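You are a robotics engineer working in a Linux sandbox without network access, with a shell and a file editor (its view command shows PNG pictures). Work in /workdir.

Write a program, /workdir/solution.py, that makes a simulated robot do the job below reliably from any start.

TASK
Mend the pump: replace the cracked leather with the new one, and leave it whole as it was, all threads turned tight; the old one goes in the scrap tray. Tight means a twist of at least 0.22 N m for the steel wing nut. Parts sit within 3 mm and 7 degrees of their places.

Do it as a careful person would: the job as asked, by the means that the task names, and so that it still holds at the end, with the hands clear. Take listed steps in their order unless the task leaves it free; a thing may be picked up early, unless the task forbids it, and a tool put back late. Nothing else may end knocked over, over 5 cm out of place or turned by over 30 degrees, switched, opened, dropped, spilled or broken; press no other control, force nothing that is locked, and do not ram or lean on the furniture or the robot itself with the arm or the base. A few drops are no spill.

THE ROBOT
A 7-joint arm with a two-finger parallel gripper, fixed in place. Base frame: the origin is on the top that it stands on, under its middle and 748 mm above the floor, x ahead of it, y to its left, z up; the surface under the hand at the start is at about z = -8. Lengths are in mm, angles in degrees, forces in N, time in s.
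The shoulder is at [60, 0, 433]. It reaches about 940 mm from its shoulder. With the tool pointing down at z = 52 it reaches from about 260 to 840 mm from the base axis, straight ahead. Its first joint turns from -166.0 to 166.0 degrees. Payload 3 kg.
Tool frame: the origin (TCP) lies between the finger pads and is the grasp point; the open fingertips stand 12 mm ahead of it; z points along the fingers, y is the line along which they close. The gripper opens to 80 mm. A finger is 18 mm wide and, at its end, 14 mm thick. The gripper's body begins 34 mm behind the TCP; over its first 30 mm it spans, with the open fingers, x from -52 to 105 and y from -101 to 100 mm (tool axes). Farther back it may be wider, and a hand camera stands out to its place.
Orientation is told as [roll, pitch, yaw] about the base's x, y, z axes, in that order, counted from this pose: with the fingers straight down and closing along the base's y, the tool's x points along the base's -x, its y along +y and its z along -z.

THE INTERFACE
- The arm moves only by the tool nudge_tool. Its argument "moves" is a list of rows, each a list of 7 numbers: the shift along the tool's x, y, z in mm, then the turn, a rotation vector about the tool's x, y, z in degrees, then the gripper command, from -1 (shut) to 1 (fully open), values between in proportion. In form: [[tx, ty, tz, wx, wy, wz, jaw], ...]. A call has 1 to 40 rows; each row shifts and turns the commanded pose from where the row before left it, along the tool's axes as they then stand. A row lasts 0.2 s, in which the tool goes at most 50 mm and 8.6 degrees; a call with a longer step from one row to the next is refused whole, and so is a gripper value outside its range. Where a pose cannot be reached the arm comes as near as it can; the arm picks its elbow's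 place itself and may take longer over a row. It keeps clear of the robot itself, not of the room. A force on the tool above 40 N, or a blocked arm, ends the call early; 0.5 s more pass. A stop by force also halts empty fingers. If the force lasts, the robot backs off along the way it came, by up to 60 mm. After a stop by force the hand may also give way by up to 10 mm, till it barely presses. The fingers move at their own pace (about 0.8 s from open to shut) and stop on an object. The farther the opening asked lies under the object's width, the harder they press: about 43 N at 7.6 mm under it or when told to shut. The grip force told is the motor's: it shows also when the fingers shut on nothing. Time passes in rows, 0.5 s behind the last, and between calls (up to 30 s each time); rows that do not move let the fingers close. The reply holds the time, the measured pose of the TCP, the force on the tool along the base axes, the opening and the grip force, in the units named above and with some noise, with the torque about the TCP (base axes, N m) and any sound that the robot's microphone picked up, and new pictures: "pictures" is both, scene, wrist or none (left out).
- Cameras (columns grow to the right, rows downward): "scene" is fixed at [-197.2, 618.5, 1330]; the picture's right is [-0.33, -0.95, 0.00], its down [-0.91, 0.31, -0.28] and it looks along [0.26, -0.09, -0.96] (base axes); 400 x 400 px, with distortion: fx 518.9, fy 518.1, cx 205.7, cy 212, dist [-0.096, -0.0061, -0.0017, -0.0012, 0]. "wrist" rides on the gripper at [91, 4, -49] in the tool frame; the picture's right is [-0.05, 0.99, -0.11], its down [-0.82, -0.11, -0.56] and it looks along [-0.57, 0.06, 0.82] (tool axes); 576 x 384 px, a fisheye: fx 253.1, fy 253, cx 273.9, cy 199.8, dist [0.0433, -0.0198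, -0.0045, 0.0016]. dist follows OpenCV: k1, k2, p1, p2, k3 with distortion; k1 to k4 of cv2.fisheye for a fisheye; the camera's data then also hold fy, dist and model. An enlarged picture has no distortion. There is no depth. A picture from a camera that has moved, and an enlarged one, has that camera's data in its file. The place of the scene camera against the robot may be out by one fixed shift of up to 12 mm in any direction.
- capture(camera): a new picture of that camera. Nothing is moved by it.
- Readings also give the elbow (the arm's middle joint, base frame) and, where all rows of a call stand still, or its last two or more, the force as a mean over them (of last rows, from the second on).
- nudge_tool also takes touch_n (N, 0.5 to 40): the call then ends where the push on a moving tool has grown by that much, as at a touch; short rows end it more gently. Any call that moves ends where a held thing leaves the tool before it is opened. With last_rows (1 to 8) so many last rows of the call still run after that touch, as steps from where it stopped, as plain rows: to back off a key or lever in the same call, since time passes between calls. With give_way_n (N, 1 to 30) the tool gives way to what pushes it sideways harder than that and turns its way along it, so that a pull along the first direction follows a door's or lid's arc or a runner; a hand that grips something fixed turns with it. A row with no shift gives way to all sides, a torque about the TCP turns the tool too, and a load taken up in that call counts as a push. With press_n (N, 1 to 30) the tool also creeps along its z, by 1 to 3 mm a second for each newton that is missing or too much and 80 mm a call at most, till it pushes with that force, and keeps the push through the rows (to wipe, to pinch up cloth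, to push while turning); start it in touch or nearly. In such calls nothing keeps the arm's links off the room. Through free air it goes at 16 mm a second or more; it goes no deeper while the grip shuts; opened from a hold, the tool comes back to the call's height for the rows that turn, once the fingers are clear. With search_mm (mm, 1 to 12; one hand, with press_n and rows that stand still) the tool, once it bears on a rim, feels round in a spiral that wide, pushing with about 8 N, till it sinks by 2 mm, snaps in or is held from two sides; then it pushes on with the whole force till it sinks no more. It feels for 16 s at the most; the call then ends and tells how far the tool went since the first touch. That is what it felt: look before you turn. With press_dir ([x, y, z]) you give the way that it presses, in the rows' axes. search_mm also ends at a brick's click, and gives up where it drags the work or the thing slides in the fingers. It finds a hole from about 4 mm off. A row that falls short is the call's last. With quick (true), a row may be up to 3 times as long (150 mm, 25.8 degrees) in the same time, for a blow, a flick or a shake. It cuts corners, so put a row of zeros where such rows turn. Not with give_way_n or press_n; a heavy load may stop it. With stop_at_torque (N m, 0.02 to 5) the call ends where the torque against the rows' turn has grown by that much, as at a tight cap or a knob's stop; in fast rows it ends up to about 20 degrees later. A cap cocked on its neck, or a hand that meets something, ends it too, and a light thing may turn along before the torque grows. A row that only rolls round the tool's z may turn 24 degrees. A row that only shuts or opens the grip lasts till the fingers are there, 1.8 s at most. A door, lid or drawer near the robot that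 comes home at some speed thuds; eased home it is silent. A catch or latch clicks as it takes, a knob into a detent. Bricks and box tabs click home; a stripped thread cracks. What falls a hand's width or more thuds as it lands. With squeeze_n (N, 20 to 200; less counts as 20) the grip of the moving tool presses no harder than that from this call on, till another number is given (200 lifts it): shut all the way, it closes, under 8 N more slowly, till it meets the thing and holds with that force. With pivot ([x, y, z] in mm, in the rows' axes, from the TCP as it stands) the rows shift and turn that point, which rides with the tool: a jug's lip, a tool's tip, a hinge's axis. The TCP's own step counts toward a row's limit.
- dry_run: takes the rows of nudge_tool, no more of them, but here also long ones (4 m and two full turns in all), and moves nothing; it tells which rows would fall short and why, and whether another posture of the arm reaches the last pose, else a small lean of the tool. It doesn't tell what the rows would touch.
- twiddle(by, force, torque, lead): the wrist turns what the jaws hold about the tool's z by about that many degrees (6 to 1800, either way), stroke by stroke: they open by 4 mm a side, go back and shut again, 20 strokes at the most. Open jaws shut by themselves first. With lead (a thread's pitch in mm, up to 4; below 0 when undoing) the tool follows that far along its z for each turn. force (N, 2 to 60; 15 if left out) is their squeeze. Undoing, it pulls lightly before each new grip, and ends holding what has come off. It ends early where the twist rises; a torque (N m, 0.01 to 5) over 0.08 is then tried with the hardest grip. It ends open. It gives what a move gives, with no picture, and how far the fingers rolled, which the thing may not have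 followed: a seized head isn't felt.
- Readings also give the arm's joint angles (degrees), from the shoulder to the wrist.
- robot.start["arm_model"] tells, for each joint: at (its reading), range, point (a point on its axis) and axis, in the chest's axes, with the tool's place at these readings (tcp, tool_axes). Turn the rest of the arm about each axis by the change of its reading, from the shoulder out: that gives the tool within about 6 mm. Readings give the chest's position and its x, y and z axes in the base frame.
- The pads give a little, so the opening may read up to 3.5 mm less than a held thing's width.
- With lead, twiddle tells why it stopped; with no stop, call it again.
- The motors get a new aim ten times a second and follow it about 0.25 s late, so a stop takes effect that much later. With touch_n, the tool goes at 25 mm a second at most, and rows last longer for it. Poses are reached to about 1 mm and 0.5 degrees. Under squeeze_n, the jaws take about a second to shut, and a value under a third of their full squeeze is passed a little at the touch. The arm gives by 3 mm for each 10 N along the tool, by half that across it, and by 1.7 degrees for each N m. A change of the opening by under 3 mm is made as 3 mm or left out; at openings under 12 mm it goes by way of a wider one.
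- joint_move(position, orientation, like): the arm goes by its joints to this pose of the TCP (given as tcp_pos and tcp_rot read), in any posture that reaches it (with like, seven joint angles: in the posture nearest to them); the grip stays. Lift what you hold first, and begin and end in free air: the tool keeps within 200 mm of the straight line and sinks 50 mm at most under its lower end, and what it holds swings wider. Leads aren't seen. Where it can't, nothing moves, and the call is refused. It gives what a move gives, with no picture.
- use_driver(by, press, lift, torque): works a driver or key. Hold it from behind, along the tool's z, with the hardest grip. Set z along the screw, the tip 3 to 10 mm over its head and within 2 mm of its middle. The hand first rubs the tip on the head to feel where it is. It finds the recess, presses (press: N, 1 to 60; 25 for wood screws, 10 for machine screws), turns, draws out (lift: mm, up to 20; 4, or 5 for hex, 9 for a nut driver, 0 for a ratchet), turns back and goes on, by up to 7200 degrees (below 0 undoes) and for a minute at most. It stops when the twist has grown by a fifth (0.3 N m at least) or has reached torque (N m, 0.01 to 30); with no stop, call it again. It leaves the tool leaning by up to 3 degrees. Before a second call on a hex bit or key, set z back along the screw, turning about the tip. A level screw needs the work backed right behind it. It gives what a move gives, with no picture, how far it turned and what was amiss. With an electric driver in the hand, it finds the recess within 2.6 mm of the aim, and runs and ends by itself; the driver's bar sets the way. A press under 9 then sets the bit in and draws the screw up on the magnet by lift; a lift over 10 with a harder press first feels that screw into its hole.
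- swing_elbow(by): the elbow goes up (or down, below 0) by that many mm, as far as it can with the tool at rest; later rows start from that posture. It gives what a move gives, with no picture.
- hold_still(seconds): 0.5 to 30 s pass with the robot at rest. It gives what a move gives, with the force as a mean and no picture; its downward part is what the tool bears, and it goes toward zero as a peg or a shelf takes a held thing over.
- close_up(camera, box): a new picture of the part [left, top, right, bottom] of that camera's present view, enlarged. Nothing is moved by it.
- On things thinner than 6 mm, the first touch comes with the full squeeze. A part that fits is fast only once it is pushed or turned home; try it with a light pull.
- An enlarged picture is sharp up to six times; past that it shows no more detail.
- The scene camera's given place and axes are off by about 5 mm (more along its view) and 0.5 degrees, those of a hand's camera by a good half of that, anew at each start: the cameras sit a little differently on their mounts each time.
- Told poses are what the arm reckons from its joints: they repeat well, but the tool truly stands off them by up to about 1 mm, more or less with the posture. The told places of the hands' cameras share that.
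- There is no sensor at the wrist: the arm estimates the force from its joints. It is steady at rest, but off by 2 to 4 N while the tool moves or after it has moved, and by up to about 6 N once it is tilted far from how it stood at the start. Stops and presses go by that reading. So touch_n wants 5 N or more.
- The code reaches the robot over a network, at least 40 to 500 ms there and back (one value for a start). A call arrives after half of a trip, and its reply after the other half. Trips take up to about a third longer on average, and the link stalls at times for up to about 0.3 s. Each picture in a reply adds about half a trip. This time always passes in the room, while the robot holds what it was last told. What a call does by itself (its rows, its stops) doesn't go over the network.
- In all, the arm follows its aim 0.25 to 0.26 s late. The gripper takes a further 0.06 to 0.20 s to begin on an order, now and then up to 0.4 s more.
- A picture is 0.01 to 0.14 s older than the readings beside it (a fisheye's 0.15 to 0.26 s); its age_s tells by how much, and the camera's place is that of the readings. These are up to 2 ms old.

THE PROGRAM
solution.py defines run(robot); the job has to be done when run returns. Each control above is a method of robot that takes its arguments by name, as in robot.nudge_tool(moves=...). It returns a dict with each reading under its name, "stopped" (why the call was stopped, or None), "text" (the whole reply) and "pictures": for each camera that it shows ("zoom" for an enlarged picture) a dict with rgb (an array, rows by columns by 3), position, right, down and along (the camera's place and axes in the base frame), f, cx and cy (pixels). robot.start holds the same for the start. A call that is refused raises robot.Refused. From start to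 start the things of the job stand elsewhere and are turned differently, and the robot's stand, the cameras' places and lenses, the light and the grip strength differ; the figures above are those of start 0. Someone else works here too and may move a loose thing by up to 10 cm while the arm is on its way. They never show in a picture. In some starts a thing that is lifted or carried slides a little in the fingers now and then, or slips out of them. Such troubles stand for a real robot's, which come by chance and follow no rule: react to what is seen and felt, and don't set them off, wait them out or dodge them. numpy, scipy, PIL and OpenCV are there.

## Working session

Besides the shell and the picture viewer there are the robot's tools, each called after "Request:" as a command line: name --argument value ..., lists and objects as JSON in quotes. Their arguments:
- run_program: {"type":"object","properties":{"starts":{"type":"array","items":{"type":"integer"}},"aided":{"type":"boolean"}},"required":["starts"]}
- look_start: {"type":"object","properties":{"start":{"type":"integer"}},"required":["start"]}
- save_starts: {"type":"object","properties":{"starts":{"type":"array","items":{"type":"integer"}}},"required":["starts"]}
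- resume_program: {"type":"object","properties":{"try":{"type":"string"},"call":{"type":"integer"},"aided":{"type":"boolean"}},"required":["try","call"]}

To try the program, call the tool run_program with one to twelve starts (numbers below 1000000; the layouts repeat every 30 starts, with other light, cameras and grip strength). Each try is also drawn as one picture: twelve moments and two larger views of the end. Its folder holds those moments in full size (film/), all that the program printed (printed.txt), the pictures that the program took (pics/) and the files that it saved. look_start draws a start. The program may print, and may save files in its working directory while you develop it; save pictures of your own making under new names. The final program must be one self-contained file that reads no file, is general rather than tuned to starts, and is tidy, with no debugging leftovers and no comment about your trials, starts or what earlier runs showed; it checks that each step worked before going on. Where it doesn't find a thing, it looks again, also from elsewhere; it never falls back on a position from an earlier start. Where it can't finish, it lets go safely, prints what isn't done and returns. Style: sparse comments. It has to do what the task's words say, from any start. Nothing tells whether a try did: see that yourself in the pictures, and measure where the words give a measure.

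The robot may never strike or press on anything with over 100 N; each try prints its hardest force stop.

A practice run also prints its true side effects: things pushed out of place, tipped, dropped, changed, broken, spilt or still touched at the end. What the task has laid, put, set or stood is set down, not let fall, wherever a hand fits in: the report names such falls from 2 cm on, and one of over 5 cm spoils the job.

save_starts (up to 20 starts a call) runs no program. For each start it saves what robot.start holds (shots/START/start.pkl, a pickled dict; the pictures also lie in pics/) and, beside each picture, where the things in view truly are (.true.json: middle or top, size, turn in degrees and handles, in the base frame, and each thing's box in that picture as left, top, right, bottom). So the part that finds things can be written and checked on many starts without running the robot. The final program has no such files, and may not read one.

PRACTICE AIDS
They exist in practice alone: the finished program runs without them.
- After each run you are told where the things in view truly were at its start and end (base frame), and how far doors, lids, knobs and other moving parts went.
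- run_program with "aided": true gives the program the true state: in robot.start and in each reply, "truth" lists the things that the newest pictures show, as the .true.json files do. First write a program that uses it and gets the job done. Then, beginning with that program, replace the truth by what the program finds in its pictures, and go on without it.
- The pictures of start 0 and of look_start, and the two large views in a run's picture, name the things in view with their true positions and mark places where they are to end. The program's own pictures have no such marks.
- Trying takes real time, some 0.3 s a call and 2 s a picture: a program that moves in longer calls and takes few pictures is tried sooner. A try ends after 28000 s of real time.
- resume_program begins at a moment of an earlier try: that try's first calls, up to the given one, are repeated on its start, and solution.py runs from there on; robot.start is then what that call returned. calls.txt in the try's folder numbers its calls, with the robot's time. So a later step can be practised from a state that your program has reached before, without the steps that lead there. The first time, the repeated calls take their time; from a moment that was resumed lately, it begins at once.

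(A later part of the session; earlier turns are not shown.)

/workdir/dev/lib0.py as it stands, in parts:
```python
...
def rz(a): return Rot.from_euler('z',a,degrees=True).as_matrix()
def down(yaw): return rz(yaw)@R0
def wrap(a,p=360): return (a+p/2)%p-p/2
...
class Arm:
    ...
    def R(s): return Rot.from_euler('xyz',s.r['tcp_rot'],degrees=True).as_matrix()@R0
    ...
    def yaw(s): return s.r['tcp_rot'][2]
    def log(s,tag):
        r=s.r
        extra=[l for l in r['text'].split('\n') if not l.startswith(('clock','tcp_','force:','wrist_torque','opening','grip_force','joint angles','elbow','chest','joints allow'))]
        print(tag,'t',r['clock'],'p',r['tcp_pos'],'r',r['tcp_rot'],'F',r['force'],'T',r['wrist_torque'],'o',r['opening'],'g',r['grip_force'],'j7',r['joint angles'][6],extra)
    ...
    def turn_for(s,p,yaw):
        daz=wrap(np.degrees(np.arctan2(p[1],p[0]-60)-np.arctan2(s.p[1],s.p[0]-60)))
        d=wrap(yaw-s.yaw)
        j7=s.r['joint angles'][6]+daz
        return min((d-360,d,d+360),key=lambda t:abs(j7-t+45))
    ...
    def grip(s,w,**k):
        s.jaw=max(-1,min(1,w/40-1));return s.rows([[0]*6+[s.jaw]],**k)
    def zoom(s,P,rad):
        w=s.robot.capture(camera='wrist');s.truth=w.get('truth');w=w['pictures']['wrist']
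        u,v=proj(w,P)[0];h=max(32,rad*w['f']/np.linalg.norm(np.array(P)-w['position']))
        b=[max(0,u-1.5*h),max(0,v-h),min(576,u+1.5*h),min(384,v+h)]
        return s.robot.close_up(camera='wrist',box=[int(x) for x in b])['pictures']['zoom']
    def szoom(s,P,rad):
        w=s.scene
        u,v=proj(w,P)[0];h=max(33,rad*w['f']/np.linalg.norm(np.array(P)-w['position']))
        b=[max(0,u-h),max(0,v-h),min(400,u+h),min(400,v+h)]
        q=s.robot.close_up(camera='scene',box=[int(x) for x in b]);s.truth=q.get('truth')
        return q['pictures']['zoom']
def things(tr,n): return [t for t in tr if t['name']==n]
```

Request:
run_program --starts '[1]' --aided true

```text
start 1: the program ran to its end; ended at 89 s after 113 calls; force stops 0; side effects: pp nut is still touched; picture: runs/007_start1/film.png
truly, at the start (base frame, mm): hand pump foot middle [225.0, 459.0, 63.0], turned -126.0 degrees; new leather middle [-11.0, 255.0, 14.0], turned -134.0 degrees; brass pump barrel middle [214.0, 467.0, 73.0], turned -126.0 degrees; blue pump head middle [201.0, 477.0, 133.0], turned -126.0 degrees; steel wing nut middle [246.0, 510.0, 130.0], turned -126.0 degrees; steel wing nut middle [183.0, 423.0, 130.0], turned -126.0 degrees; scrap top [386.0, 601.0, -1.0], turned -121.0 degrees; hand pump leaflet middle [486.0, 312.0, 128.0], turned -158.0 degrees
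truly, at the end (base frame, mm): hand pump foot middle [227.0, 456.0, 63.0], turned -132.0 degrees; new leather middle [-11.0, 255.0, 14.0], turned -134.0 degrees; brass pump barrel middle [218.0, 465.0, 73.0], turned -131.0 degrees; blue pump head middle [205.0, 476.0, 133.0], turned -131.0 degrees; steel wing nut middle [254.0, 505.0, 130.0], turned -132.0 degrees; steel wing nut middle [182.0, 425.0, 130.0], turned -132.0 degrees; scrap top [386.0, 601.0, -1.0], turned -121.0 degrees; spares board middle [-11.0, 255.0, -1.0], turned -134.0 degrees; scrap tray middle [386.0, 601.0, 9.0], turned -121.0 degrees; hand pump leaflet middle [486.0, 312.0, 128.0], turned -158.0 degrees

tight 0.10 hand 54.9 nut 30 Tz 0.07 F [1.9, -1.9, 0.3] o 14.7 [0.0] ['stopped in row 13: the torque grew by the amount asked; the commanded pose is now the measured one']
tight 0.10 hand 51.3 nut 27 Tz 0.1 F [1.8, -0.4, -1.3] o 14.7 [0.0] ['stopped in row 4: the torque grew by the amount asked; the commanded pose is now the measured one']
tight 0.15 hand 44.7 nut 22 Tz 0.11 F [0.2, -1.5, -3.2] o 14.7 [0.0] ['stopped in row 4: the torque grew by the amount asked; the commanded pose is now the measured one']
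tight 0.20 hand 30.5 nut 10 Tz 0.07 F [0.1, -1.1, 1.4] o 14.7 [0.0] ['stopped in row 9: the torque grew by the amount asked; the commanded pose is now the measured one']
tight 0.25 hand 29.3 nut 9 Tz -0.01 F [0.0, -1.7, -0.4] o 14.7 [0.0] ['stopped in row 2: the torque grew by the amount asked; the commanded pose is now the measured one']
tight 0.30 hand 26.7 nut 8 Tz 0.11 F [0.2, -1.9, -0.8] o 14.7 [0.0] ['stopped in row 3: the torque grew by the amount asked; the commanded pose is now the measured one']
tight 0.30 hand 23.6 nut 5 Tz 0.08 F [1.3, -0.7, -1.7] o 14.7 [0.0] ['stopped in row 3: the torque grew by the amount asked; the commanded pose is now the measured one']
more hand 20.2 nut 3 Tz 0.38 F [0.8, -0.6, -1.7] o 14.7 [0.0] []
more hand 15.8 nut 3 Tz 0.27 F [0.1, -0.6, 0.1] o 15.0 [0.0] []
more hand 11.8 nut 3 Tz 0.24 F [-0.4, 0.4, -3.0] o 15.4 [0.0] []
more hand 8.1 nut 3 Tz 0.36 F [1.9, -0.1, -3.1] o 15.4 [0.0] []
more hand 3.9 nut 3 Tz 0.19 F [0.7, -0.9, -2.1] o 15.4 [0.0] []
more hand -0.3 nut 3 Tz 0.1 F [-0.9, -2.0, -2.0] o 15.4 [0.0] []
more hand -4.2 nut 3 Tz 0.05 F [-0.2, -1.2, 0.2] o 15.4 [0.0] []
more hand -8.4 nut 3 Tz 0.11 F [-1.4, -1.4, 0.1] o 15.0 [0.0] []
more hand -12.4 nut 3 Tz 0.19 F [-0.6, -0.3, 0.0] o 15.0 [0.0] []
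more hand -16.6 nut 3 Tz 0.13 F [0.7, 0.1, 0.3] o 14.7 [0.0] []
more hand -20.2 nut 3 Tz 0.19 F [2.1, -0.5, 0.8] o 14.7 [0.0] []
more hand -24.1 nut 3 Tz 0.38 F [1.2, -1.4, -0.3] o 14.7 [0.0] []
more hand -28.3 nut 3 Tz 0.4 F [1.5, 1.0, -0.1] o 15.0 [0.0] []
more hand -31.7 nut 0 Tz 0.42 F [1.0, -1.4, -0.5] o 15.0 [0.0] []
more hand -35.1 nut 0 Tz 0.96 F [0.4, -2.5, -1.0] o 15.7 [0.0] []
more hand -38.2 nut 0 Tz 1.38 F [1.2, -2.1, -0.4] o 17.1 [0.0] []
more hand -41.9 nut 0 Tz 1.57 F [1.7, 1.0, -1.6] o 19.2 [0.0] []
more hand -45.7 nut 0 Tz 1.86 F [0.5, -0.2, -1.3] o 21.3 [0.0] []
more hand -49.0 nut -2 Tz 1.95 F [-2.9, 0.9, 0.2] o 22.8 [-2.0] []
more hand -53.7 nut -6 Tz 1.76 F [-1.7, 1.7, -1.0] o 23.4 [-6.0] []
```

```bash
cd /workdir; d=$(ls -d runs/* | tail -1);  head -c -2400 $d/printed.txt | head -50 | cut -c1-250
```

```text
air -3 hand 2.8 nut 0 Tz 0.11 F [1.1, -1.1, -0.6] o 27.6 [0.0] []
air -3 hand 5.7 nut 0 Tz 0.19 F [-0.1, -0.7, -1.4] o 27.6 [0.0] []
air -3 hand 8.9 nut 0 Tz 0.23 F [-0.4, -0.7, -2.4] o 27.6 [0.0] []
air -10 hand 18.8 nut 0 Tz 0.27 F [0.4, -2.1, 0.3] o 27.6 [0.0] []
air -10 hand 28.8 nut 0 Tz 0.03 F [0.3, 0.1, -1.4] o 27.6 [0.0] []
air 3 hand 25.9 nut 0 Tz 0.22 F [1.6, -0.7, 0.7] o 27.6 [0.0] []
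air 3 hand 23.0 nut 0 Tz 0.08 F [1.5, -0.2, -0.3] o 27.6 [0.0] []
air 3 hand 19.7 nut 0 Tz 0.09 F [0.3, 0.9, -0.4] o 27.6 [0.0] []
air 3 hand 17.1 nut 0 Tz 0.17 F [-0.5, -0.8, -1.2] o 27.6 [0.0] []
air 10 hand 6.7 nut 0 Tz 0.12 F [0.6, -0.8, -0.5] o 27.6 [0.0] []
air 10 hand -3.4 nut 0 Tz 0.11 F [1.0, 0.0, -1.0] o 27.6 [0.0] []
air 10 hand -13.4 nut 0 Tz 0.11 F [-0.3, -0.1, -1.5] o 27.6 [0.0] []
air- 0.05 hand -3.2 nut 0 Tz 0.16 F [-0.4, -0.4, -2.9] o 27.6 [0.0] ['stopped in row 4: the torque grew by the amount asked; the commanded pose is now the measured one']
air+ 0.05 hand -43.1 nut 0 Tz -0.02 F [-0.3, -1.7, 0.2] o 27.6 [0.0] []
air- 0.10 hand -3.1 nut 0 Tz 0.22 F [-0.5, -1.5, 0.5] o 27.6 [0.0] []
air+ 0.10 hand -43.2 nut 0 Tz 0.1 F [0.9, -1.2, -0.8] o 27.6 [0.0] []
air- 0.20 hand -2.8 nut 0 Tz 0.11 F [0.8, -0.2, -0.8] o 27.6 [0.0] []
air+ 0.20 hand -43.1 nut 0 Tz 0.14 F [-0.9, -1.3, -0.8] o 27.6 [0.0] []
undo hand 9.6 nut 0 Tz 0.1 F [-1.5, 1.0, -1.2] o 15.4 [0.0] []
undo hand 19.7 nut 0 Tz 0.08 F [-2.1, -1.9, 0.0] o 14.7 [0.0] []
undo hand 29.4 nut 2 Tz -0.23 F [-1.8, 2.2, 0.9] o 14.7 [0.0] []
undo hand 39.2 nut 8 Tz -0.2 F [-2.8, 0.0, -0.9] o 15.0 [0.0] []
undo hand 49.7 nut 18 Tz -0.03 F [-1.3, -1.0, -1.8] o 15.0 [0.0] []
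undo hand 59.7 nut 29 Tz 0.1 F [-3.8, -0.9, -0.8] o 15.0 [0.0] []
undo hand 69.8 nut 39 Tz 0.03 F [-1.6, -0.4, -1.1] o 15.0 [0.0] []
undo hand 79.9 nut 49 Tz 0.08 F [-2.7, 0.1, 0.1] o 15.0 [0.0] []
tight 0.10 hand 54.9 nut 30 Tz 0.07 F [1.9, -1.9, 0.3] o 14.7 [0.0] ['stopped in row 13: the torque
```

```bash
cd /workdir
cat > dev/lib1.py <<'E'
class Arm(Arm):
    def __init__(s,robot):
        s.robot=robot;s.r=robot.start;s.jaw=1.0
        if 'tcp_pos' not in s.r: s.r=robot.hold_still(seconds=0.5)
        s.jaw=-1 if s.r['grip_force']>5 else s.r['opening']/40-1
        s.cp,s.cR=s.p,s.R
    def rows(s,rows,**k):
        s.r=s.robot.nudge_tool(moves=[[float(x) for x in r] for r in rows],**k)
        p0=s.cp
        for r in rows:
            s.cp=s.cp+s.cR@r[:3];s.cR=s.cR@Rot.from_rotvec(r[3:6],degrees=True).as_matrix()
        if s.r['stopped'] and "row's line" in s.r['text']:
            d=s.cp-p0;d/=np.linalg.norm(d)+1e-9;s.cp=p0+d*((s.p-p0)@d)
        elif s.r['stopped'] or 'press_n' in k: s.cp,s.cR=s.p,s.R
        return s.r
    def go(s,p,yaw=None,step=45,tilt=None,tail=0,**k):
        p=np.array(p,float);p0=s.cp;Rc=s.cR
        y0=np.degrees(np.arctan2(-Rc[0,1],Rc[1,1]))
        turn=0 if yaw is None else s.turn_for(p,yaw)+wrap(s.yaw-y0)
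        T0=Rot.from_matrix(Rc@down(y0).T).as_rotvec();T1=np.zeros(3) if tilt is None else np.radians(tilt)
        n=int(max(1,np.ceil(np.linalg.norm(p-p0)/step),np.ceil((abs(turn)+np.degrees(np.linalg.norm(T1-T0)))/8.3)))
        rows=[]
        for i in range(1,n+1):
            Rn=Rot.from_rotvec(T0+(T1-T0)*i/n).as_matrix()@down(y0+turn*i/n)
            rows.append([*(Rc.T@(p-p0)/n),*np.degrees(Rot.from_matrix(Rc.T@Rn).as_rotvec()),s.jaw]);Rc=Rn
        rows+=[[0]*6+[s.jaw]]*tail
        for i in range(0,len(rows),40):
            s.rows(rows[i:i+40],**k)
            if s.r['stopped']:break
        return s.r
E
cat > dev/e5.py <<'E'
def run(robot):
    a=Arm(robot);tr=robot.start['truth'];a.scene=robot.start['pictures']['scene']
    b=things(tr,'brass pump barrel')[0];c=np.array(b['centre']);yaw=b['yaw']
    f=things(tr,'hand pump foot')[0];s=f['size'][0]/156;zt=f['foot_top_z'][0]
    Rp=rz(yaw);h=things(tr,'blue pump head')[0];top=h['foot_top_z'][1]
    nuts=sorted(things(tr,'steel wing nut'),key=lambda t:-(Rp.T@t['centre'])[0])
    def state(name,n):
        t=robot.capture(camera='wrist')['truth']
        if not things(t,name): print('    none',name,[x['name'] for x in t]);return None
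        q=min(things(t,name),key=lambda t:np.linalg.norm(t['centre']-n))
        print('    ',name,q['centre'],q['yaw'],q['tilt'],q['foot_top_z'])
        return q
    def spot(x,y): return (c+Rp@[x,y,0])[:2]
    def survey(tag,P,rad,zz):
        out=[]
        for cy,back,tilt in((180,30,0),(100,30,0),(100,120,35)):
            d=rz(yaw+cy)@[1,0,0]
            a.go([*(P-d*back)[:2],zz if not tilt else zz-40],yaw+cy,tilt=rz(yaw+cy)@[0,-tilt,0],tail=1)
            out.append((a.r['tcp_pos'],a.r['tcp_rot'],a.zoom(P,rad),a.truth))
        a.go([*P[:2],max(zz,300)],yaw+140)
        pickle.dump(out,open(tag+'.pkl','wb'))
    a.go([*a.p[:2],400])
    for k,q in enumerate(nuts):
        n=np.array(q['centre']);z0=q['foot_top_z'][0]
        a.go([*n[:2],350],yaw+180);a.grip(20*s)
        zf=max(top-34+3,z0+18);zu=z0+19*s+12+4
        y=yaw+180
        a.go([*n[:2],zu],y)
        for i in range(8):
            j=a.jaw;dz=zu-zf+i*0.8
            a.rows([[0,0,dz/2,0,0,0,j]]*2+[[0]*6+[j]]+[[0,0,0,0,0,-22,j]]*10+[[0,0,0,0,0,0,j],[0,0,0,0,0,15,j]]+[[0,0,-dz/2,0,0,0,j]]*2+[[0,0,0,0,0,205/9,j]]*9+[[0,0,-0.8,0,0,0,j]]);a.log('fork')
            q=state('steel wing nut',n)
        for i in range(10):
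            y=yaw+180+wrap(q['yaw']-yaw-180,180)
            z=q['foot_top_z'][0]
            a.go([*n[:2],z+19*s+16],y)
            a.go([*n[:2],max(zf,z+16)],step=5);a.grip(0,squeeze_n=200);a.log('shut')
            a.rows([[0,0,-0.08,0,0,-20,-1]]*9)
            a.rows([[0,0,-1,0,0,0,-1]]*4,touch_n=6);a.log('pull')
            if not a.r['stopped']:break
            a.grip(22*s)
            a.go([*n[:2],z+19*s+16])
            q=state('steel wing nut',n)
        a.go([*n[:2],260]);state('steel wing nut',a.p);a.zoom(a.p,30)
        P=spot(60-120*k,-130)
        a.go([*P,260],yaw+180);a.go([*P,zt+35]);a.go([*P,zt+5],step=2,touch_n=6);a.log('set')
        a.grip(32);a.go([*P,zt+100]);state('steel wing nut',a.p)
        if k==0:
            a.go([*P,260]);survey('nut',np.array([*P,zt+10]),30,130)
        a.go([*P,300])
    a.go([*c[:2],300],yaw+180);a.grip(60)
    a.go([*c[:2],top+30]);a.go([*c[:2],top-10*s],step=10);a.grip(0);a.log('knob')
    a.go([*c[:2],top+10],step=2);a.log('lift');state('blue pump head',a.p)
    a.go([*c[:2],top+60],tail=3);a.log('lift');state('blue pump head',a.p);a.zoom(a.p-[0,0,40],90);a.szoom(a.p-[0,0,60],90)
    P=spot(0,-240)
    a.go([*P,top+60]);a.go([*P,zt+90]);a.go([*P,zt+55],step=2,touch_n=6);a.log('set');a.grip(60)
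    a.go([*P,200]);state('blue pump head',a.p);survey('head',np.array([*P,zt+30]),100,180)
    a.go([*c[:2],300],yaw+180);a.grip(80)
    survey('open1',np.array([*c[:2],80]),110,240)
    bt=b['foot_top_z'][1]
    a.go([*c[:2],220],yaw+180);a.go([*c[:2],bt-5],step=10);a.grip(0);a.log('barrel')
    a.go([*c[:2],bt+15],step=2);a.log('lift');a.go([*c[:2],bt+140],tail=3);a.log('lift');state('brass pump barrel',a.p);a.zoom(a.p-[0,0,30],60)
    P=spot(150,-180)
    a.go([*P,bt+140]);a.go([*P,zt+100]);a.go([*P,zt+60],step=2,touch_n=6);a.log('set');a.grip(80)
    a.go([*P,200]);state('brass pump barrel',a.p);survey('barrel',np.array([*P,zt+40]),60,190)
    a.go([*c[:2],300],yaw+180)
    survey('open2',np.array([*c[:2],60]),120,240)
    survey('socket',np.array([*c[:2],40]),45,230)
    survey('stud',np.array([*nuts[0]['centre'][:2],f['foot_top_z'][1]]),20,230)
    print(a.truth)
    a.rows([[0]*6+[1]])
E
cat dev/lib0.py dev/lib1.py dev/e5.py > solution.py
```

```text
(no output)
```

Request:
run_program --starts '[9]' --aided true

```text
start 9: the program ran to its end; ended at 376 s after 194 calls; force stops 4, the hardest at 83 N; side effects: pp nut was turned back after it was tightened; picture: runs/008_start9/film.png
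truly, at the start (base frame, mm): hand pump foot middle [73.0, -569.0, 70.0], turned 126.0 degrees; new leather middle [-58.0, -284.0, 12.0], turned 128.0 degrees; brass pump barrel middle [85.0, -560.0, 81.0], turned 126.0 degrees; blue pump head middle [101.0, -548.0, 151.0], turned 126.0 degrees; steel wing nut middle [121.0, -610.0, 147.0], turned 126.0 degrees; steel wing nut middle [48.0, -509.0, 147.0], turned 126.0 degrees; scrap top [264.0, -738.0, -5.0], turned 152.0 degrees
truly, at the end (base frame, mm): hand pump foot middle [73.0, -568.0, 70.0], turned 126.0 degrees; new leather middle [-58.0, -284.0, 12.0], turned 128.0 degrees; brass pump barrel middle [85.0, -560.0, 81.0], turned 129.0 degrees; blue pump head middle [106.0, -552.0, 158.0], turned 125.0 degrees; steel wing nut middle [122.0, -610.0, 153.0], turned -57.0 degrees; steel wing nut middle [157.0, -438.0, 3.0], turned 135.0 degrees; scrap top [264.0, -738.0, -5.0], turned 152.0 degrees; hand pump leaflet middle [-162.0, -657.0, 123.0], turned 124.0 degrees; spares board middle [-58.0, -284.0, -4.0], turned 128.0 degrees; scrap tray middle [264.0, -738.0, 6.0], turned 152.0 degrees
 pump head [107.0, -553.0, 160.0] 124.0 14 [98.0, 221.0]
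barrel t 294.8 p [89.0, -559.9, 172.4] r [1.1, -0.7, -53.4] F [1.9, 5.5, 13.0] T [0.19, -0.31, 0.12] o 44.3 g 40.6 j7 -60.0 ['mean force: [1.43, 3.62, 9.74]', 'stops so far: 3, the hardest at 83 N']
lift t 296.9 p [88.6, -560.1, 174.1] r [0.8, -0.6, -53.6] F [-1.3, -0.5, 5.7] T [0.21, -0.02, 0.06] o 43.3 g 36.9 j7 -59.5 ['stops so far: 4, the hardest at 83 N', 'stopped in row 6: the force on the tool passed its limit at 42 N (the readings are from after the stop); the commanded pose is now the measured one']
lift t 298.2 p [85.7, -559.9, 249.6] r [0.1, -0.3, -53.5] F [-0.3, -1.3, 0.0] T [0.08, -0.29, 0.25] o 0.0 g 15.4 j7 -52.7 ['stops so far: 4, the hardest at 83 N', 'stopped in row 2: the held thing left the tool; the commanded pose is now the measured one']
     brass pump barrel [85.0, -560.0, 81.0] 129.0 0 [38.0, 124.0]
set t 309.4 p [142.7, -333.1, 51.5] r [-0.1, 0.0, -53.4] F [-1.3, -1.2, 1.7] T [0.15, -0.24, 0.25] o 0.0 g 32.3 j7 -98.9 ['stops so far: 4, the hardest at 83 N']
     brass pump barrel [85.0, -560.0, 81.0] 129.0 0 [38.0, 124.0]
[{'name': 'hand pump foot', 'centre': [73.0, -568.0, 70.0], 'size': [193.0, 159.0, 158.0], 'yaw': 126.0, 'tilt': 0, 'foot_top_z': [-9.0, 149.0]}, {'name': 'new leather', 'centre': [-58.0, -284.0, 12.0], 'size': [54.0, 54.0, 24.0], 'yaw': 128.0, 'tilt': 0, 'foot_top_z': [0.0, 24.0]}, {'name': 'brass pump barrel', 'centre': [85.0, -560.0, 81.0], 'size': [54.0, 54.0, 86.0], 'yaw': 129.0, 'tilt': 0, 'foot_top_z': [38.0, 124.0]}, {'name': 'blue pump head', 'centre': [106.0, -552.0, 158.0], 'size': [159.0, 97.0, 84.0], 'yaw': 125.0, 'tilt': 14, 'foot_top_z': [96.0, 220.0]}, {'name': 'steel wing nut', 'centre': [122.0, -610.0, 153.0], 'size': [45.0, 19.0, 24.0], 'yaw': -57.0, 'tilt': 0, 'foot_top_z': [141.0, 165.0]}, {'name': 'steel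 wing nut', 'centre': [157.0, -438.0, 3.0], 'size': [45.0, 19.0, 24.0], 'yaw': 135.0, 'tilt': 0, 'foot_top_z': [-9.0, 14.0]}, {'name': 'scrap', 'top': [264.0, -738.0, -5.0], 'size': [116.0, 99.0], 'yaw': 152.0}, {'name': 'spares board', 'centre': [-58.0, -284.0, -4.0], 'size': [106.0, 106.0, 10.0], 'yaw': 128.0, 'tilt': 0, 'foot_top_z': [-9.0, 0.0]}, {'name': 'hand pump leaflet', 'centre': [-162.0, -657.0, 123.0], 'size': [420.0, 193.0, 265.0], 'yaw': 124.0, 'tilt': 0, 'foot_top_z': [-9.0, 256.0]}, {'name': 'scrap tray', 'centre': [264.0, -738.0, 6.0], 'size': [122.0, 105.0, 30.0], 'yaw': 152.0, 'tilt': 0, 'foot_top_z': [-9.0, 21.0]}]
```

```bash
cd /workdir; d=$(ls -d runs/* | tail -1);  head -c -2400 $d/printed.txt | cut -c1-150; ls $d
```

```text
fork t 13.1 p [48.6, -508.4, 175.3] r [-0.1, -0.1, -55.5] F [-1.4, -0.6, 1.1] T [-0.01, -0.31, 0.08] o 24.8 g 0.0 j7 -14.7 []
     steel wing nut [48.0, -509.0, 148.0] -52.0 0 [136.0, 159.0]
fork t 20.6 p [48.6, -508.5, 175.8] r [0.0, 0.1, -55.6] F [-0.4, -0.2, 0.6] T [0.09, -0.21, 0.14] o 24.8 g 0.1 j7 -14.8 []
     steel wing nut [48.0, -509.0, 148.0] 131.0 0 [137.0, 160.0]
fork t 28.1 p [48.0, -508.8, 176.7] r [-0.1, -0.1, -55.3] F [0.1, -0.8, 0.5] T [0.03, -0.17, 0.18] o 24.8 g 0.1 j7 -15.5 []
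     steel wing nut [48.0, -509.0, 149.0] -48.0 0 [137.0, 161.0]
fork t 35.6 p [49.0, -508.6, 177.5] r [-0.3, 0.2, -55.6] F [-0.4, -0.7, 0.6] T [0.08, -0.16, 0.14] o 24.8 g 0.1 j7 -14.8 []
     steel wing nut [48.0, -509.0, 150.0] 133.0 0 [138.0, 162.0]
fork t 43.0 p [48.8, -508.2, 178.5] r [-0.2, -0.2, -55.4] F [0.3, -1.2, 0.4] T [0.0, -0.11, 0.25] o 24.8 g 0.1 j7 -15.7 []
     steel wing nut [48.0, -509.0, 150.0] -49.0 0 [139.0, 162.0]
fork t 50.5 p [48.9, -508.6, 178.9] r [-0.1, -0.2, -55.6] F [-0.5, -1.8, 0.4] T [0.18, -0.27, 0.17] o 24.8 g 0.1 j7 -14.7 []
     steel wing nut [48.0, -509.0, 151.0] 132.0 0 [139.0, 163.0]
fork t 58.0 p [48.6, -508.9, 180.1] r [-0.1, 0.0, -55.4] F [0.4, -0.8, 0.5] T [0.16, -0.08, 0.09] o 24.8 g 0.2 j7 -15.1 []
     steel wing nut [48.0, -509.0, 152.0] -50.0 0 [140.0, 164.0]
fork t 65.4 p [48.7, -509.1, 180.6] r [-0.1, 0.2, -55.4] F [-0.7, -1.2, 1.2] T [0.17, -0.15, 0.18] o 24.8 g 0.0 j7 -15.5 []
     steel wing nut [48.0, -509.0, 152.0] 131.0 0 [141.0, 164.0]
shut t 70.2 p [48.4, -509.2, 162.1] r [-0.2, 0.1, -50.5] F [-2.2, -2.0, 3.3] T [0.04, -0.33, 0.14] o 17.8 g 41.8 j7 -18.0 ['mean force: [-1.89, -1.77,
pull t 74.5 p [48.4, -509.6, 162.9] r [0.2, 0.0, 129.7] F [-0.3, -1.5, 2.6] T [-0.02, -0.18, 0.26] o 17.8 g 41.8 j7 -179.6 ["stopped in row 3: the for
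     steel wing nut [48.0, -509.0, 153.0] -48.0 0 [141.0, 165.0]
shut t 85.8 p [48.0, -509.3, 162.1] r [-0.1, 0.0, -49.5] F [-2.9, -4.4, 1.5] T [0.02, -0.21, 0.19] o 17.8 g 41.5 j7 -24.2 ['mean force: [-2.09, -3.35,
pull t 90.0 p [48.5, -509.5, 163.0] r [0.2, 0.1, 130.4] F [-0.6, -1.8, 0.5] T [0.0, -0.05, 0.21] o 17.8 g 41.7 j7 -183.3 ["stopped in row 3: the force
     steel wing nut [48.0, -509.0, 154.0] 132.0 0 [142.0, 166.0]
shut t 101.6 p [48.3, -509.1, 160.7] r [-0.3, 0.0, -49.3] F [-2.4, -2.2, 2.5] T [0.15, -0.14, 0.15] o 18.1 g 42.7 j7 -23.5 ['mean force: [-1.41, -1.92
pull t 106.0 p [48.6, -508.9, 165.6] r [-0.1, -0.1, 130.6] F [-1.2, -2.5, -0.9] T [0.21, -0.32, 0.22] o 18.1 g 42.2 j7 -183.7 []
     steel wing nut [49.0, -508.0, 251.0] -43.0 0 [239.0, 263.0]
set t 119.8 p [156.4, -437.2, 10.1] r [-0.3, 0.1, -55.6] F [-1.8, -1.6, 2.3] T [0.26, -0.39, 0.2] o 17.6 g 41.6 j7 14.1 ["stopped in row 9: the force 
     steel wing nut [157.0, -438.0, 3.0] 135.0 0 [-9.0, 14.0]
fork t 151.4 p [118.7, -611.4, 176.1] r [-0.3, -0.1, -55.7] F [-1.5, -1.6, 0.7] T [0.1, -0.24, 0.19] o 24.6 g 0.1 j7 2.6 []
     steel wing nut [121.0, -610.0, 148.0] -48.0 0 [136.0, 159.0]
fork t 158.3 p [118.4, -611.3, 176.1] r [-0.2, 0.2, -55.5] F [-0.5, -1.5, 0.7] T [0.22, -0.13, 0.12] o 24.6 g 0.0 j7 3.5 []
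     steel wing nut [121.0, -610.0, 148.0] 128.0 0 [137.0, 160.0]
fork t 165.2 p [119.4, -611.3, 177.4] r [-0.1, 0.0, -55.7] F [0.3, -0.5, 0.3] T [-0.01, -0.16, 0.14] o 24.6 g 0.1 j7 3.7 []
     steel wing nut [121.0, -610.0, 149.0] -51.0 0 [137.0, 161.0]
fork t 172.1 p [118.7, -611.3, 178.6] r [-0.2, 0.0, -55.7] F [-1.9, -1.2, 1.5] T [0.09, -0.41, 0.02] o 24.6 g 0.1 j7 3.5 []
     steel wing nut [121.0, -610.0, 150.0] 128.0 0 [138.0, 161.0]
fork t 179.0 p [119.2, -611.3, 178.6] r [-0.3, -0.1, -55.9] F [-0.5, -0.7, 0.2] T [0.14, -0.22, 0.15] o 24.6 g 0.0 j7 3.6 []
     steel wing nut [121.0, -610.0, 150.0] -50.0 0 [139.0, 162.0]
fork t 185.9 p [119.3, -611.2, 179.5] r [-0.2, 0.2, -55.8] F [-2.6, -1.0, 0.8] T [0.14, -0.39, 0.2] o 24.6 g 0.0 j7 3.4 []
     steel wing nut [121.0, -610.0, 151.0] 129.0 0 [139.0, 163.0]
fork t 192.8 p [118.9, -611.7, 180.9] r [-0.2, 0.2, -55.7] F [-0.8, -0.1, 0.9] T [0.0, -0.2, 0.09] o 24.6 g 0.0 j7 3.1 []
     steel wing nut [121.0, -610.0, 152.0] -53.0 0 [140.0, 164.0]
fork t 199.8 p [118.7, -610.9, 181.3] r [-0.2, 0.1, -55.6] F [-0.7, -1.1, -0.5] T [0.11, -0.32, 0.14] o 24.6 g 0.2 j7 2.9 []
     steel wing nut [121.0, -610.0, 152.0] 128.0 0 [141.0, 164.0]
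shut t 204.8 p [122.3, -610.7, 165.9] r [0.1, 0.1, -53.5] F [5.0, 4.5, 9.6] T [0.17, -0.25, 0.05] o 2.9 g 41.9 j7 1.5 ['mean force: [2.73, 3.77, 9.11]
pull t 209.3 p [120.9, -609.5, 166.7] r [0.0, 0.1, 126.2] F [3.2, 3.0, 0.9] T [0.02, -0.15, 0.06] o 2.9 g 41.9 j7 -171.1 []
     steel wing nut [121.0, -610.0, 153.0] -57.0 0 [141.0, 165.0]
set t 223.7 p [225.2, -531.9, 3.3] r [0.0, 0.1, -54.2] F [-0.2, -1.3, 1.4] T [0.02, -0.13, 0.3] o 0.0 g 32.5 j7 23.1 ["stopped in row 13: the force on
     steel wing nut [121.0, -610.0, 153.0] -57.0 0 [141.0, 165.0]
knob t 237.4 p [84.8, -559.7, 178.8] r [-0.1, 0.1, -54.3] F [-0.4, -2.1, 1.5] T [0.16, -0.11, 0.1] o 30.0 g 42.6 j7 -1.8 ['mean force: [-0.71, -1.7, 1
lift t 240.9 p [85.5, -558.6, 194.7] r [0.1, 1.0, -54.4] F [3.2, -10.3, -28.0] T [0.58, 0.22, -0.01] o 30.0 g 41.5 j7 -3.2 ['stops so far: 1, the hard
     blue pump head [99.0, -545.0, 167.0] 127.0 6 [117.0, 216.0]
lift t 242.8 p [85.5, -559.3, 217.6] r [0.1, 0.2, -54.3] F [-0.1, -1.7, -0.5] T [0.19, -0.22, 0.12] o 0.0 g 32.9 j7 -5.2 ['stops so far: 2, the hardes
     blue pump head [107.0, -553.0, 160.0] 124.0 14 [98.0, 221.0]
set t 253.6 p [281.0, -417.8, 46.0] r [0.5, 0.0, -54.3] F [-1.2, -2.0, 2.1] T [0.12, -0.18, 0.05] o 0.0 g 32.5 j7 40.1 ['stops so far: 2, the hardest 
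     blue pump head [107.0, -553.0, 160.0] 124.0 14 [98.0, 221.0]
barrel t 294.8 p [89.0, -559.9, 172.4] r [1
barrel.pkl
calls.txt
film
film.png
head.pkl
nut.pkl
open1.pkl
open2.pkl
pics
printed.txt
socket.pkl
solution.py
stud.pkl
```

```bash
cd /workdir; cat > dev/e6.py <<'E'
def run(robot):
    a=Arm(robot)
    def e(tag): print(tag,'t',a.r['clock'],np.round(a.p-a.cp,1),np.round(Rot.from_matrix(a.R@a.cR.T).as_rotvec(degrees=True),1),np.round(a.r['joint angles']).astype(int),a.r['stopped'])
    e('start')
    a.go([*a.p[:2],400]);e('up')
    a.go([48,-509,350],306);e('over')
    a.grip(25);e('grip')
    a.go([48,-509,250],306);e('down')
    for i in range(2):
        a.rows([[0,0,0,0,0,-22,a.jaw]]*10);e('roll')
        a.rows([[0,0,0,0,0,22,a.jaw]]*10);e('back')
    for i in range(2):
        a.go([250,-400,250],350);e('a')
        a.go([250,-400,80],350);e('b')
        a.go([250,-400,70],350,step=2,touch_n=6);e('c')
        a.go([250,-400,250],350);e('d')
        a.go([48,-509,250],306);e('e')
        a.rows([[0]*6+[a.jaw]]*3);e('still')
    for i in range(6):
        a.rows([[0.3,0,0,0,0,0,a.jaw]]);e('small')
    for i in range(6):
        a.rows([[0,0,1,0,0,0,a.jaw]]*4);e('slow down')
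E
cat dev/lib0.py dev/lib1.py dev/e6.py > solution.py
```

```text
(no output)
```

Request:
run_program --starts '[9]' --aided true

```text
start 9: the program ran to its end; ended at 60 s after 32 calls; force stops 0; side effects: none; picture: runs/009_start9/film.png
truly, at the start (base frame, mm): hand pump foot middle [73.0, -569.0, 70.0], turned 126.0 degrees; new leather middle [-58.0, -284.0, 12.0], turned 128.0 degrees; brass pump barrel middle [85.0, -560.0, 81.0], turned 126.0 degrees; blue pump head middle [101.0, -548.0, 151.0], turned 126.0 degrees; steel wing nut middle [121.0, -610.0, 147.0], turned 126.0 degrees; steel wing nut middle [48.0, -509.0, 147.0], turned 126.0 degrees; scrap top [264.0, -738.0, -5.0], turned 152.0 degrees
truly, at the end (base frame, mm): hand pump foot middle [73.0, -569.0, 70.0], turned 126.0 degrees; new leather middle [-58.0, -284.0, 12.0], turned 128.0 degrees; brass pump barrel middle [85.0, -560.0, 81.0], turned 126.0 degrees; blue pump head middle [101.0, -548.0, 151.0], turned 126.0 degrees; steel wing nut middle [121.0, -610.0, 147.0], turned 126.0 degrees; steel wing nut middle [48.0, -509.0, 147.0], turned 126.0 degrees; scrap top [264.0, -738.0, -5.0], turned 152.0 degrees; hand pump leaflet middle [-162.0, -657.0, 123.0], turned 124.0 degrees; spares board middle [-58.0, -284.0, -4.0], turned 128.0 degrees; scrap tray middle [264.0, -738.0, 6.0], turned 152.0 degrees
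64   34   72  132  -47   46 -209] None
back t 12.8 [-0.2 -0.3  0.2] [  0.1   0.  -16.6] [-118   12   26  135   -9   35  -14] None
roll t 15.9 [-0.2 -0.6 -0. ] [  0.1  -0.  -16.1] [-164   34   72  132  -47   47 -209] None
back t 18.8 [-0.3  0.  -0.2] [ -0.1   0.  -16.8] [-118   12   26  136   -9   34  -14] None
a t 21.0 [ 22.8 -60.8  -0.3] [ -0.1   0.3 -16.1] [-108   14   42  135  -17   35  -27] None
b t 22.7 [ 21.8 -60.6  -0.2] [ -0.    0.2 -16.2] [-91  39  20 128 -41  19  -9] None
c t 24.8 [ 22.3 -61.1  -0.7] [ -0.    0.2 -16.2] [-90  40  18 128 -42  18  -9] None
d t 26.6 [ 22.9 -60.   -0.9] [ -0.1   0.1 -16.1] [-108   14   41  136  -16   35  -28] None
e t 28.7 [-0.5 -0.4 -0.8] [ -0.1  -0.  -16.3] [-119   12   27  136   -9   34  -14] None
still t 30.2 [ 0.4  0.1 -0.8] [ -0.2   0.1 -16.1] [-119   12   27  136  -10   34  -14] None
a t 32.3 [ 22.6 -60.8  -1.1] [ -0.1   0.3 -16.3] [-108   14   42  135  -17   35  -27] None
b t 34.0 [ 22.4 -60.9  -1.2] [ -0.1   0.1 -16.5] [-91  39  20 128 -42  19  -9] None
c t 35.9 [ 22.2 -60.9  -0.4] [ -0.1   0.  -16.5] [-90  40  19 128 -43  18  -8] None
d t 37.6 [ 21.9 -60.5  -0.7] [ -0.1   0.  -16.5] [-109   14   42  136  -16   35  -27] None
e t 40.4 [ 0.9 -0.5  0.2] [  0.3   0.4 -16.1] [-120   12   28  135  -10   35  -14] None
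still t 42.7 [-0.1  0.  -0.1] [  0.3   0.4 -16.1] [-120   12   28  135  -10   35  -14] None
small t 43.9 [ 0.1 -0.2  0. ] [  0.3   0.4 -16.1] [-120   12   28  135  -10   35  -14] None
small t 45.0 [ 0.3 -0.5  0. ] [  0.3   0.4 -16.1] [-120   12   28  135  -10   35  -14] None
small t 46.1 [ 0.4 -0.1 -0.1] [  0.3   0.4 -16.1] [-120   12   28  135  -10   35  -14] None
small t 47.2 [ 0.6 -0.4 -0.2] [  0.3   0.4 -16.1] [-120   12   28  135  -10   35  -14] None
small t 48.3 [ 0.8 -0.6 -0.2] [  0.3   0.4 -16.1] [-120   12   28  135  -10   35  -14] None
small t 49.4 [ 0.8 -0.1 -0.4] [  0.3   0.4 -16.1] [-120   12   28  136  -10   35  -14] None
slow down t 51.1 [ 0.7 -0.2 -0.6] [  0.3   0.4 -16.1] [-119   12   27  136  -10   34  -14] None
slow down t 52.8 [ 0.8 -0.1 -0.3] [  0.3   0.4 -16.1] [-119   13   27  136  -11   34  -13] None
slow down t 54.5 [ 1.  -0.2  0.1] [  0.3   0.4 -16.1] [-119   13   27  136  -12   33  -13] None
slow down t 56.2 [ 0.9 -0.2 -0.1] [  0.3   0.4 -16.1] [-119   14   26  136  -12   33  -13] None
slow down t 57.9 [ 0.8 -0.1 -0.3] [  0.3   0.4 -16.1] [-118   14   26  136  -12   32  -12] None
slow down t 59.6 [-0.1 -0.2 -0.5] [  0.3   0.4 -16.1] [-121   15   28  136  -14   32  -11] None
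```

```bash
cd /workdir; d=$(ls -d runs/* | tail -1);  head -12 $d/printed.txt | cut -c1-150
```

```text
start t 0.0 [0. 0. 0.] [0. 0. 0.] [-84  -7   0 128   0  59 -84] None
up t 0.9 [-0.8  0.1 -0.2] [0. 0. 0.] [-84  -5  -1 130   0  56 -84] None
over t 3.2 [-0.2  0.3  0.3] [ 0.1 -0.2 -0.4] [-87  -1  -5 132   0  49 -37] None
grip t 4.8 [-0.4  0.2  0.2] [ 0.1 -0.2 -0.2] [-87  -1  -5 132   0  49 -37] None
down t 6.3 [0.  0.2 0.8] [ 0.1 -0.2 -0.2] [-86  10  -6 136   2  34 -39] None
roll t 9.9 [ 0.5 -0.7 -0.2] [ -0.1   0.2 -16.1] [-164   34   72  132  -47   46 -209] None
back t 12.8 [-0.2 -0.3  0.2] [  0.1   0.  -16.6] [-118   12   26  135   -9   35  -14] None
roll t 15.9 [-0.2 -0.6 -0. ] [  0.1  -0.  -16.1] [-164   34   72  132  -47   47 -209] None
back t 18.8 [-0.3  0.  -0.2] [ -0.1   0.  -16.8] [-118   12   26  136   -9   34  -14] None
a t 21.0 [ 22.8 -60.8  -0.3] [ -0.1   0.3 -16.1] [-108   14   42  135  -17   35  -27] None
b t 22.7 [ 21.8 -60.6  -0.2] [ -0.    0.2 -16.2] [-91  39  20 128 -41  19  -9] None
c t 24.8 [ 22.3 -61.1  -0.7] [ -0.    0.2 -16.2] [-90  40  18 128 -42  18  -9] None
```

```bash
cd /workdir
python3 - <<'E'
s=open('/workdir/dev/lib1.py').read()
s=s.replace("""s.cp,s.cR=s.p,s.R
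        return s.r""","""s.cp,s.cR=s.p,s.R
        else:
            e=s.p-s.cp;w=Rot.from_matrix(s.R@s.cR.T).as_rotvec()
            s.cp=s.cp+e*(0.3 if np.linalg.norm(e)<1.5 else 0.9)
            s.cR=Rot.from_rotvec(w*(0.25 if np.linalg.norm(w)<0.015 else 1)).as_matrix()@s.cR
        return s.r""")
open('/workdir/dev/lib1.py','w').write(s)
s=open('/workdir/dev/e5.py').read()
a=s.index("        y=yaw+180\n");b=s.index("        for i in range(10)")
s=s[:a]+'''        yc=np.degrees(np.arctan2(n[1],n[0]-60))+20
        for i in range(8):
            y=yc-105+wrap(q['yaw']-yc+105-60,180)+60
            a.go([*n[:2],zu+i*0.7],y);a.go([*n[:2],zu+i*0.7],y)
            j=a.jaw;dz=zu-zf;t=yc+110-y
            a.rows([[0,0,dz/2,0,0,0,j]]*2+[[0]*6+[j]]+[[0,0,0,0,0,-t/11,j]]*11+[[0,0,0,0,0,0,j],[0,0,0,0,0,15,j]]+[[0,0,-dz/2,0,0,0,j]]*2);a.log('fork')
            q=state('steel wing nut',n)
'''+s[b:]
s=s.replace("a.grip(20*s)","a.grip(17.5*s)").replace("zf=max(top-34+3,z0+18)","zf=max(top-34+3,z0+10*s+13.5)")
s=s.replace("y=yaw+180+wrap(q['yaw']-yaw-180,180)","y=yc-90+wrap(q['yaw']-yc+90,180)").replace("            z=q['foot_top_z'][0]\n","            z=q['foot_top_z'][0];a.grip(22*s)\n").replace("max(zf,z+16)","max(top-31,z+16)")
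open('/workdir/dev/e5.py','w').write(s)
E
cat dev/lib0.py dev/lib1.py dev/e5.py > solution.py
```

```text
(no output)
```

Request:
run_program --starts '[9]' --aided true

```text
start 9: the program ran to its end; ended at 488 s after 246 calls; force stops 1, the hardest at 40 N; side effects: none; picture: runs/010_start9/film.png
truly, at the start (base frame, mm): hand pump foot middle [73.0, -569.0, 70.0], turned 126.0 degrees; new leather middle [-58.0, -284.0, 12.0], turned 128.0 degrees; brass pump barrel middle [85.0, -560.0, 81.0], turned 126.0 degrees; blue pump head middle [101.0, -548.0, 151.0], turned 126.0 degrees; steel wing nut middle [121.0, -610.0, 147.0], turned 126.0 degrees; steel wing nut middle [48.0, -509.0, 147.0], turned 126.0 degrees; scrap top [264.0, -738.0, -5.0], turned 152.0 degrees
truly, at the end (base frame, mm): hand pump foot middle [73.0, -569.0, 70.0], turned 126.0 degrees; new leather middle [-58.0, -284.0, 12.0], turned 128.0 degrees; brass pump barrel middle [143.0, -332.0, 34.0], turned 124.0 degrees; blue pump head middle [294.0, -408.0, 33.0], turned 126.0 degrees; steel wing nut middle [224.0, -532.0, 3.0], turned 126.0 degrees; steel wing nut middle [154.0, -435.0, 3.0], turned 126.0 degrees; cracked leather middle [85.0, -560.0, 46.0], turned 126.0 degrees; scrap top [264.0, -738.0, -5.0], turned 152.0 degrees; hand pump leaflet middle [-162.0, -657.0, 123.0], turned 124.0 degrees; spares board middle [-58.0, -284.0, -4.0], turned 128.0 degrees; scrap tray middle [264.0, -738.0, 6.0], turned 152.0 degrees
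1, 118.5] r [0.1, -0.1, -54.0] F [0.1, -0.9, 1.5] T [0.15, -0.07, 0.06] o 53.3 g 41.9 j7 -65.1 ['mean force: [0.36, -0.82, 1.48]', 'stops so far: 1, the hardest at 40 N']
lift t 408.7 p [84.7, -560.1, 138.8] r [0.1, -0.1, -54.0] F [-0.7, -2.4, -3.9] T [0.33, -0.36, 0.02] o 53.3 g 42.3 j7 -63.8 ['stops so far: 1, the hardest at 40 N']
lift t 410.8 p [85.3, -559.5, 263.7] r [-0.3, 0.0, -54.1] F [-0.7, -1.8, -4.3] T [0.11, -0.17, 0.12] o 53.3 g 41.7 j7 -53.8 ['mean force: [-0.9, -1.56, -3.72]', 'stops so far: 1, the hardest at 40 N']
     brass pump barrel [84.0, -559.0, 226.0] 124.0 0 [183.0, 269.0]
set t 420.9 p [143.2, -332.6, 71.4] r [0.0, 0.3, -54.2] F [-0.8, -2.7, -3.5] T [0.26, -0.18, 0.27] o 53.3 g 42.1 j7 -89.2 ['stops so far: 1, the hardest at 40 N', "stopped in row 12: the force on the tool changed by as much as was asked; the commanded pose now lies on the row's line, as far along as the tool got"]
     brass pump barrel [143.0, -332.0, 34.0] 124.0 0 [-9.0, 77.0]
[{'name': 'hand pump foot', 'centre': [73.0, -569.0, 70.0], 'size': [193.0, 159.0, 158.0], 'yaw': 126.0, 'tilt': 0, 'foot_top_z': [-9.0, 149.0]}, {'name': 'new leather', 'centre': [-58.0, -284.0, 12.0], 'size': [54.0, 54.0, 24.0], 'yaw': 128.0, 'tilt': 0, 'foot_top_z': [0.0, 24.0]}, {'name': 'brass pump barrel', 'centre': [143.0, -332.0, 34.0], 'size': [54.0, 54.0, 86.0], 'yaw': 124.0, 'tilt': 0, 'foot_top_z': [-9.0, 77.0]}, {'name': 'blue pump head', 'centre': [294.0, -408.0, 33.0], 'size': [159.0, 97.0, 84.0], 'yaw': 126.0, 'tilt': 0, 'foot_top_z': [-9.0, 75.0]}, {'name': 'steel wing nut', 'centre': [224.0, -532.0, 3.0], 'size': [45.0, 19.0, 24.0], 'yaw': 126.0, 'tilt': 0, 'foot_top_z': [-9.0, 14.0]}, {'name': 'steel wing nut', 'centre': [154.0, -435.0, 3.0], 'size': [45.0, 19.0, 24.0], 'yaw': 126.0,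 'tilt': 0, 'foot_top_z': [-9.0, 14.0]}, {'name': 'cracked leather', 'centre': [85.0, -560.0, 46.0], 'size': [54.0, 54.0, 24.0], 'yaw': 126.0, 'tilt': 0, 'foot_top_z': [34.0, 57.0]}, {'name': 'scrap', 'top': [264.0, -738.0, -5.0], 'size': [116.0, 99.0], 'yaw': 152.0}, {'name': 'spares board', 'centre': [-58.0, -284.0, -4.0], 'size': [106.0, 106.0, 10.0], 'yaw': 128.0, 'tilt': 0, 'foot_top_z': [-9.0, 0.0]}, {'name': 'hand pump leaflet', 'centre': [-162.0, -657.0, 123.0], 'size': [420.0, 193.0, 265.0], 'yaw': 124.0, 'tilt': 0, 'foot_top_z': [-9.0, 256.0]}, {'name': 'scrap tray', 'centre': [264.0, -738.0, 6.0], 'size': [122.0, 105.0, 30.0], 'yaw': 152.0, 'tilt': 0, 'foot_top_z': [-9.0, 21.0]}]
```

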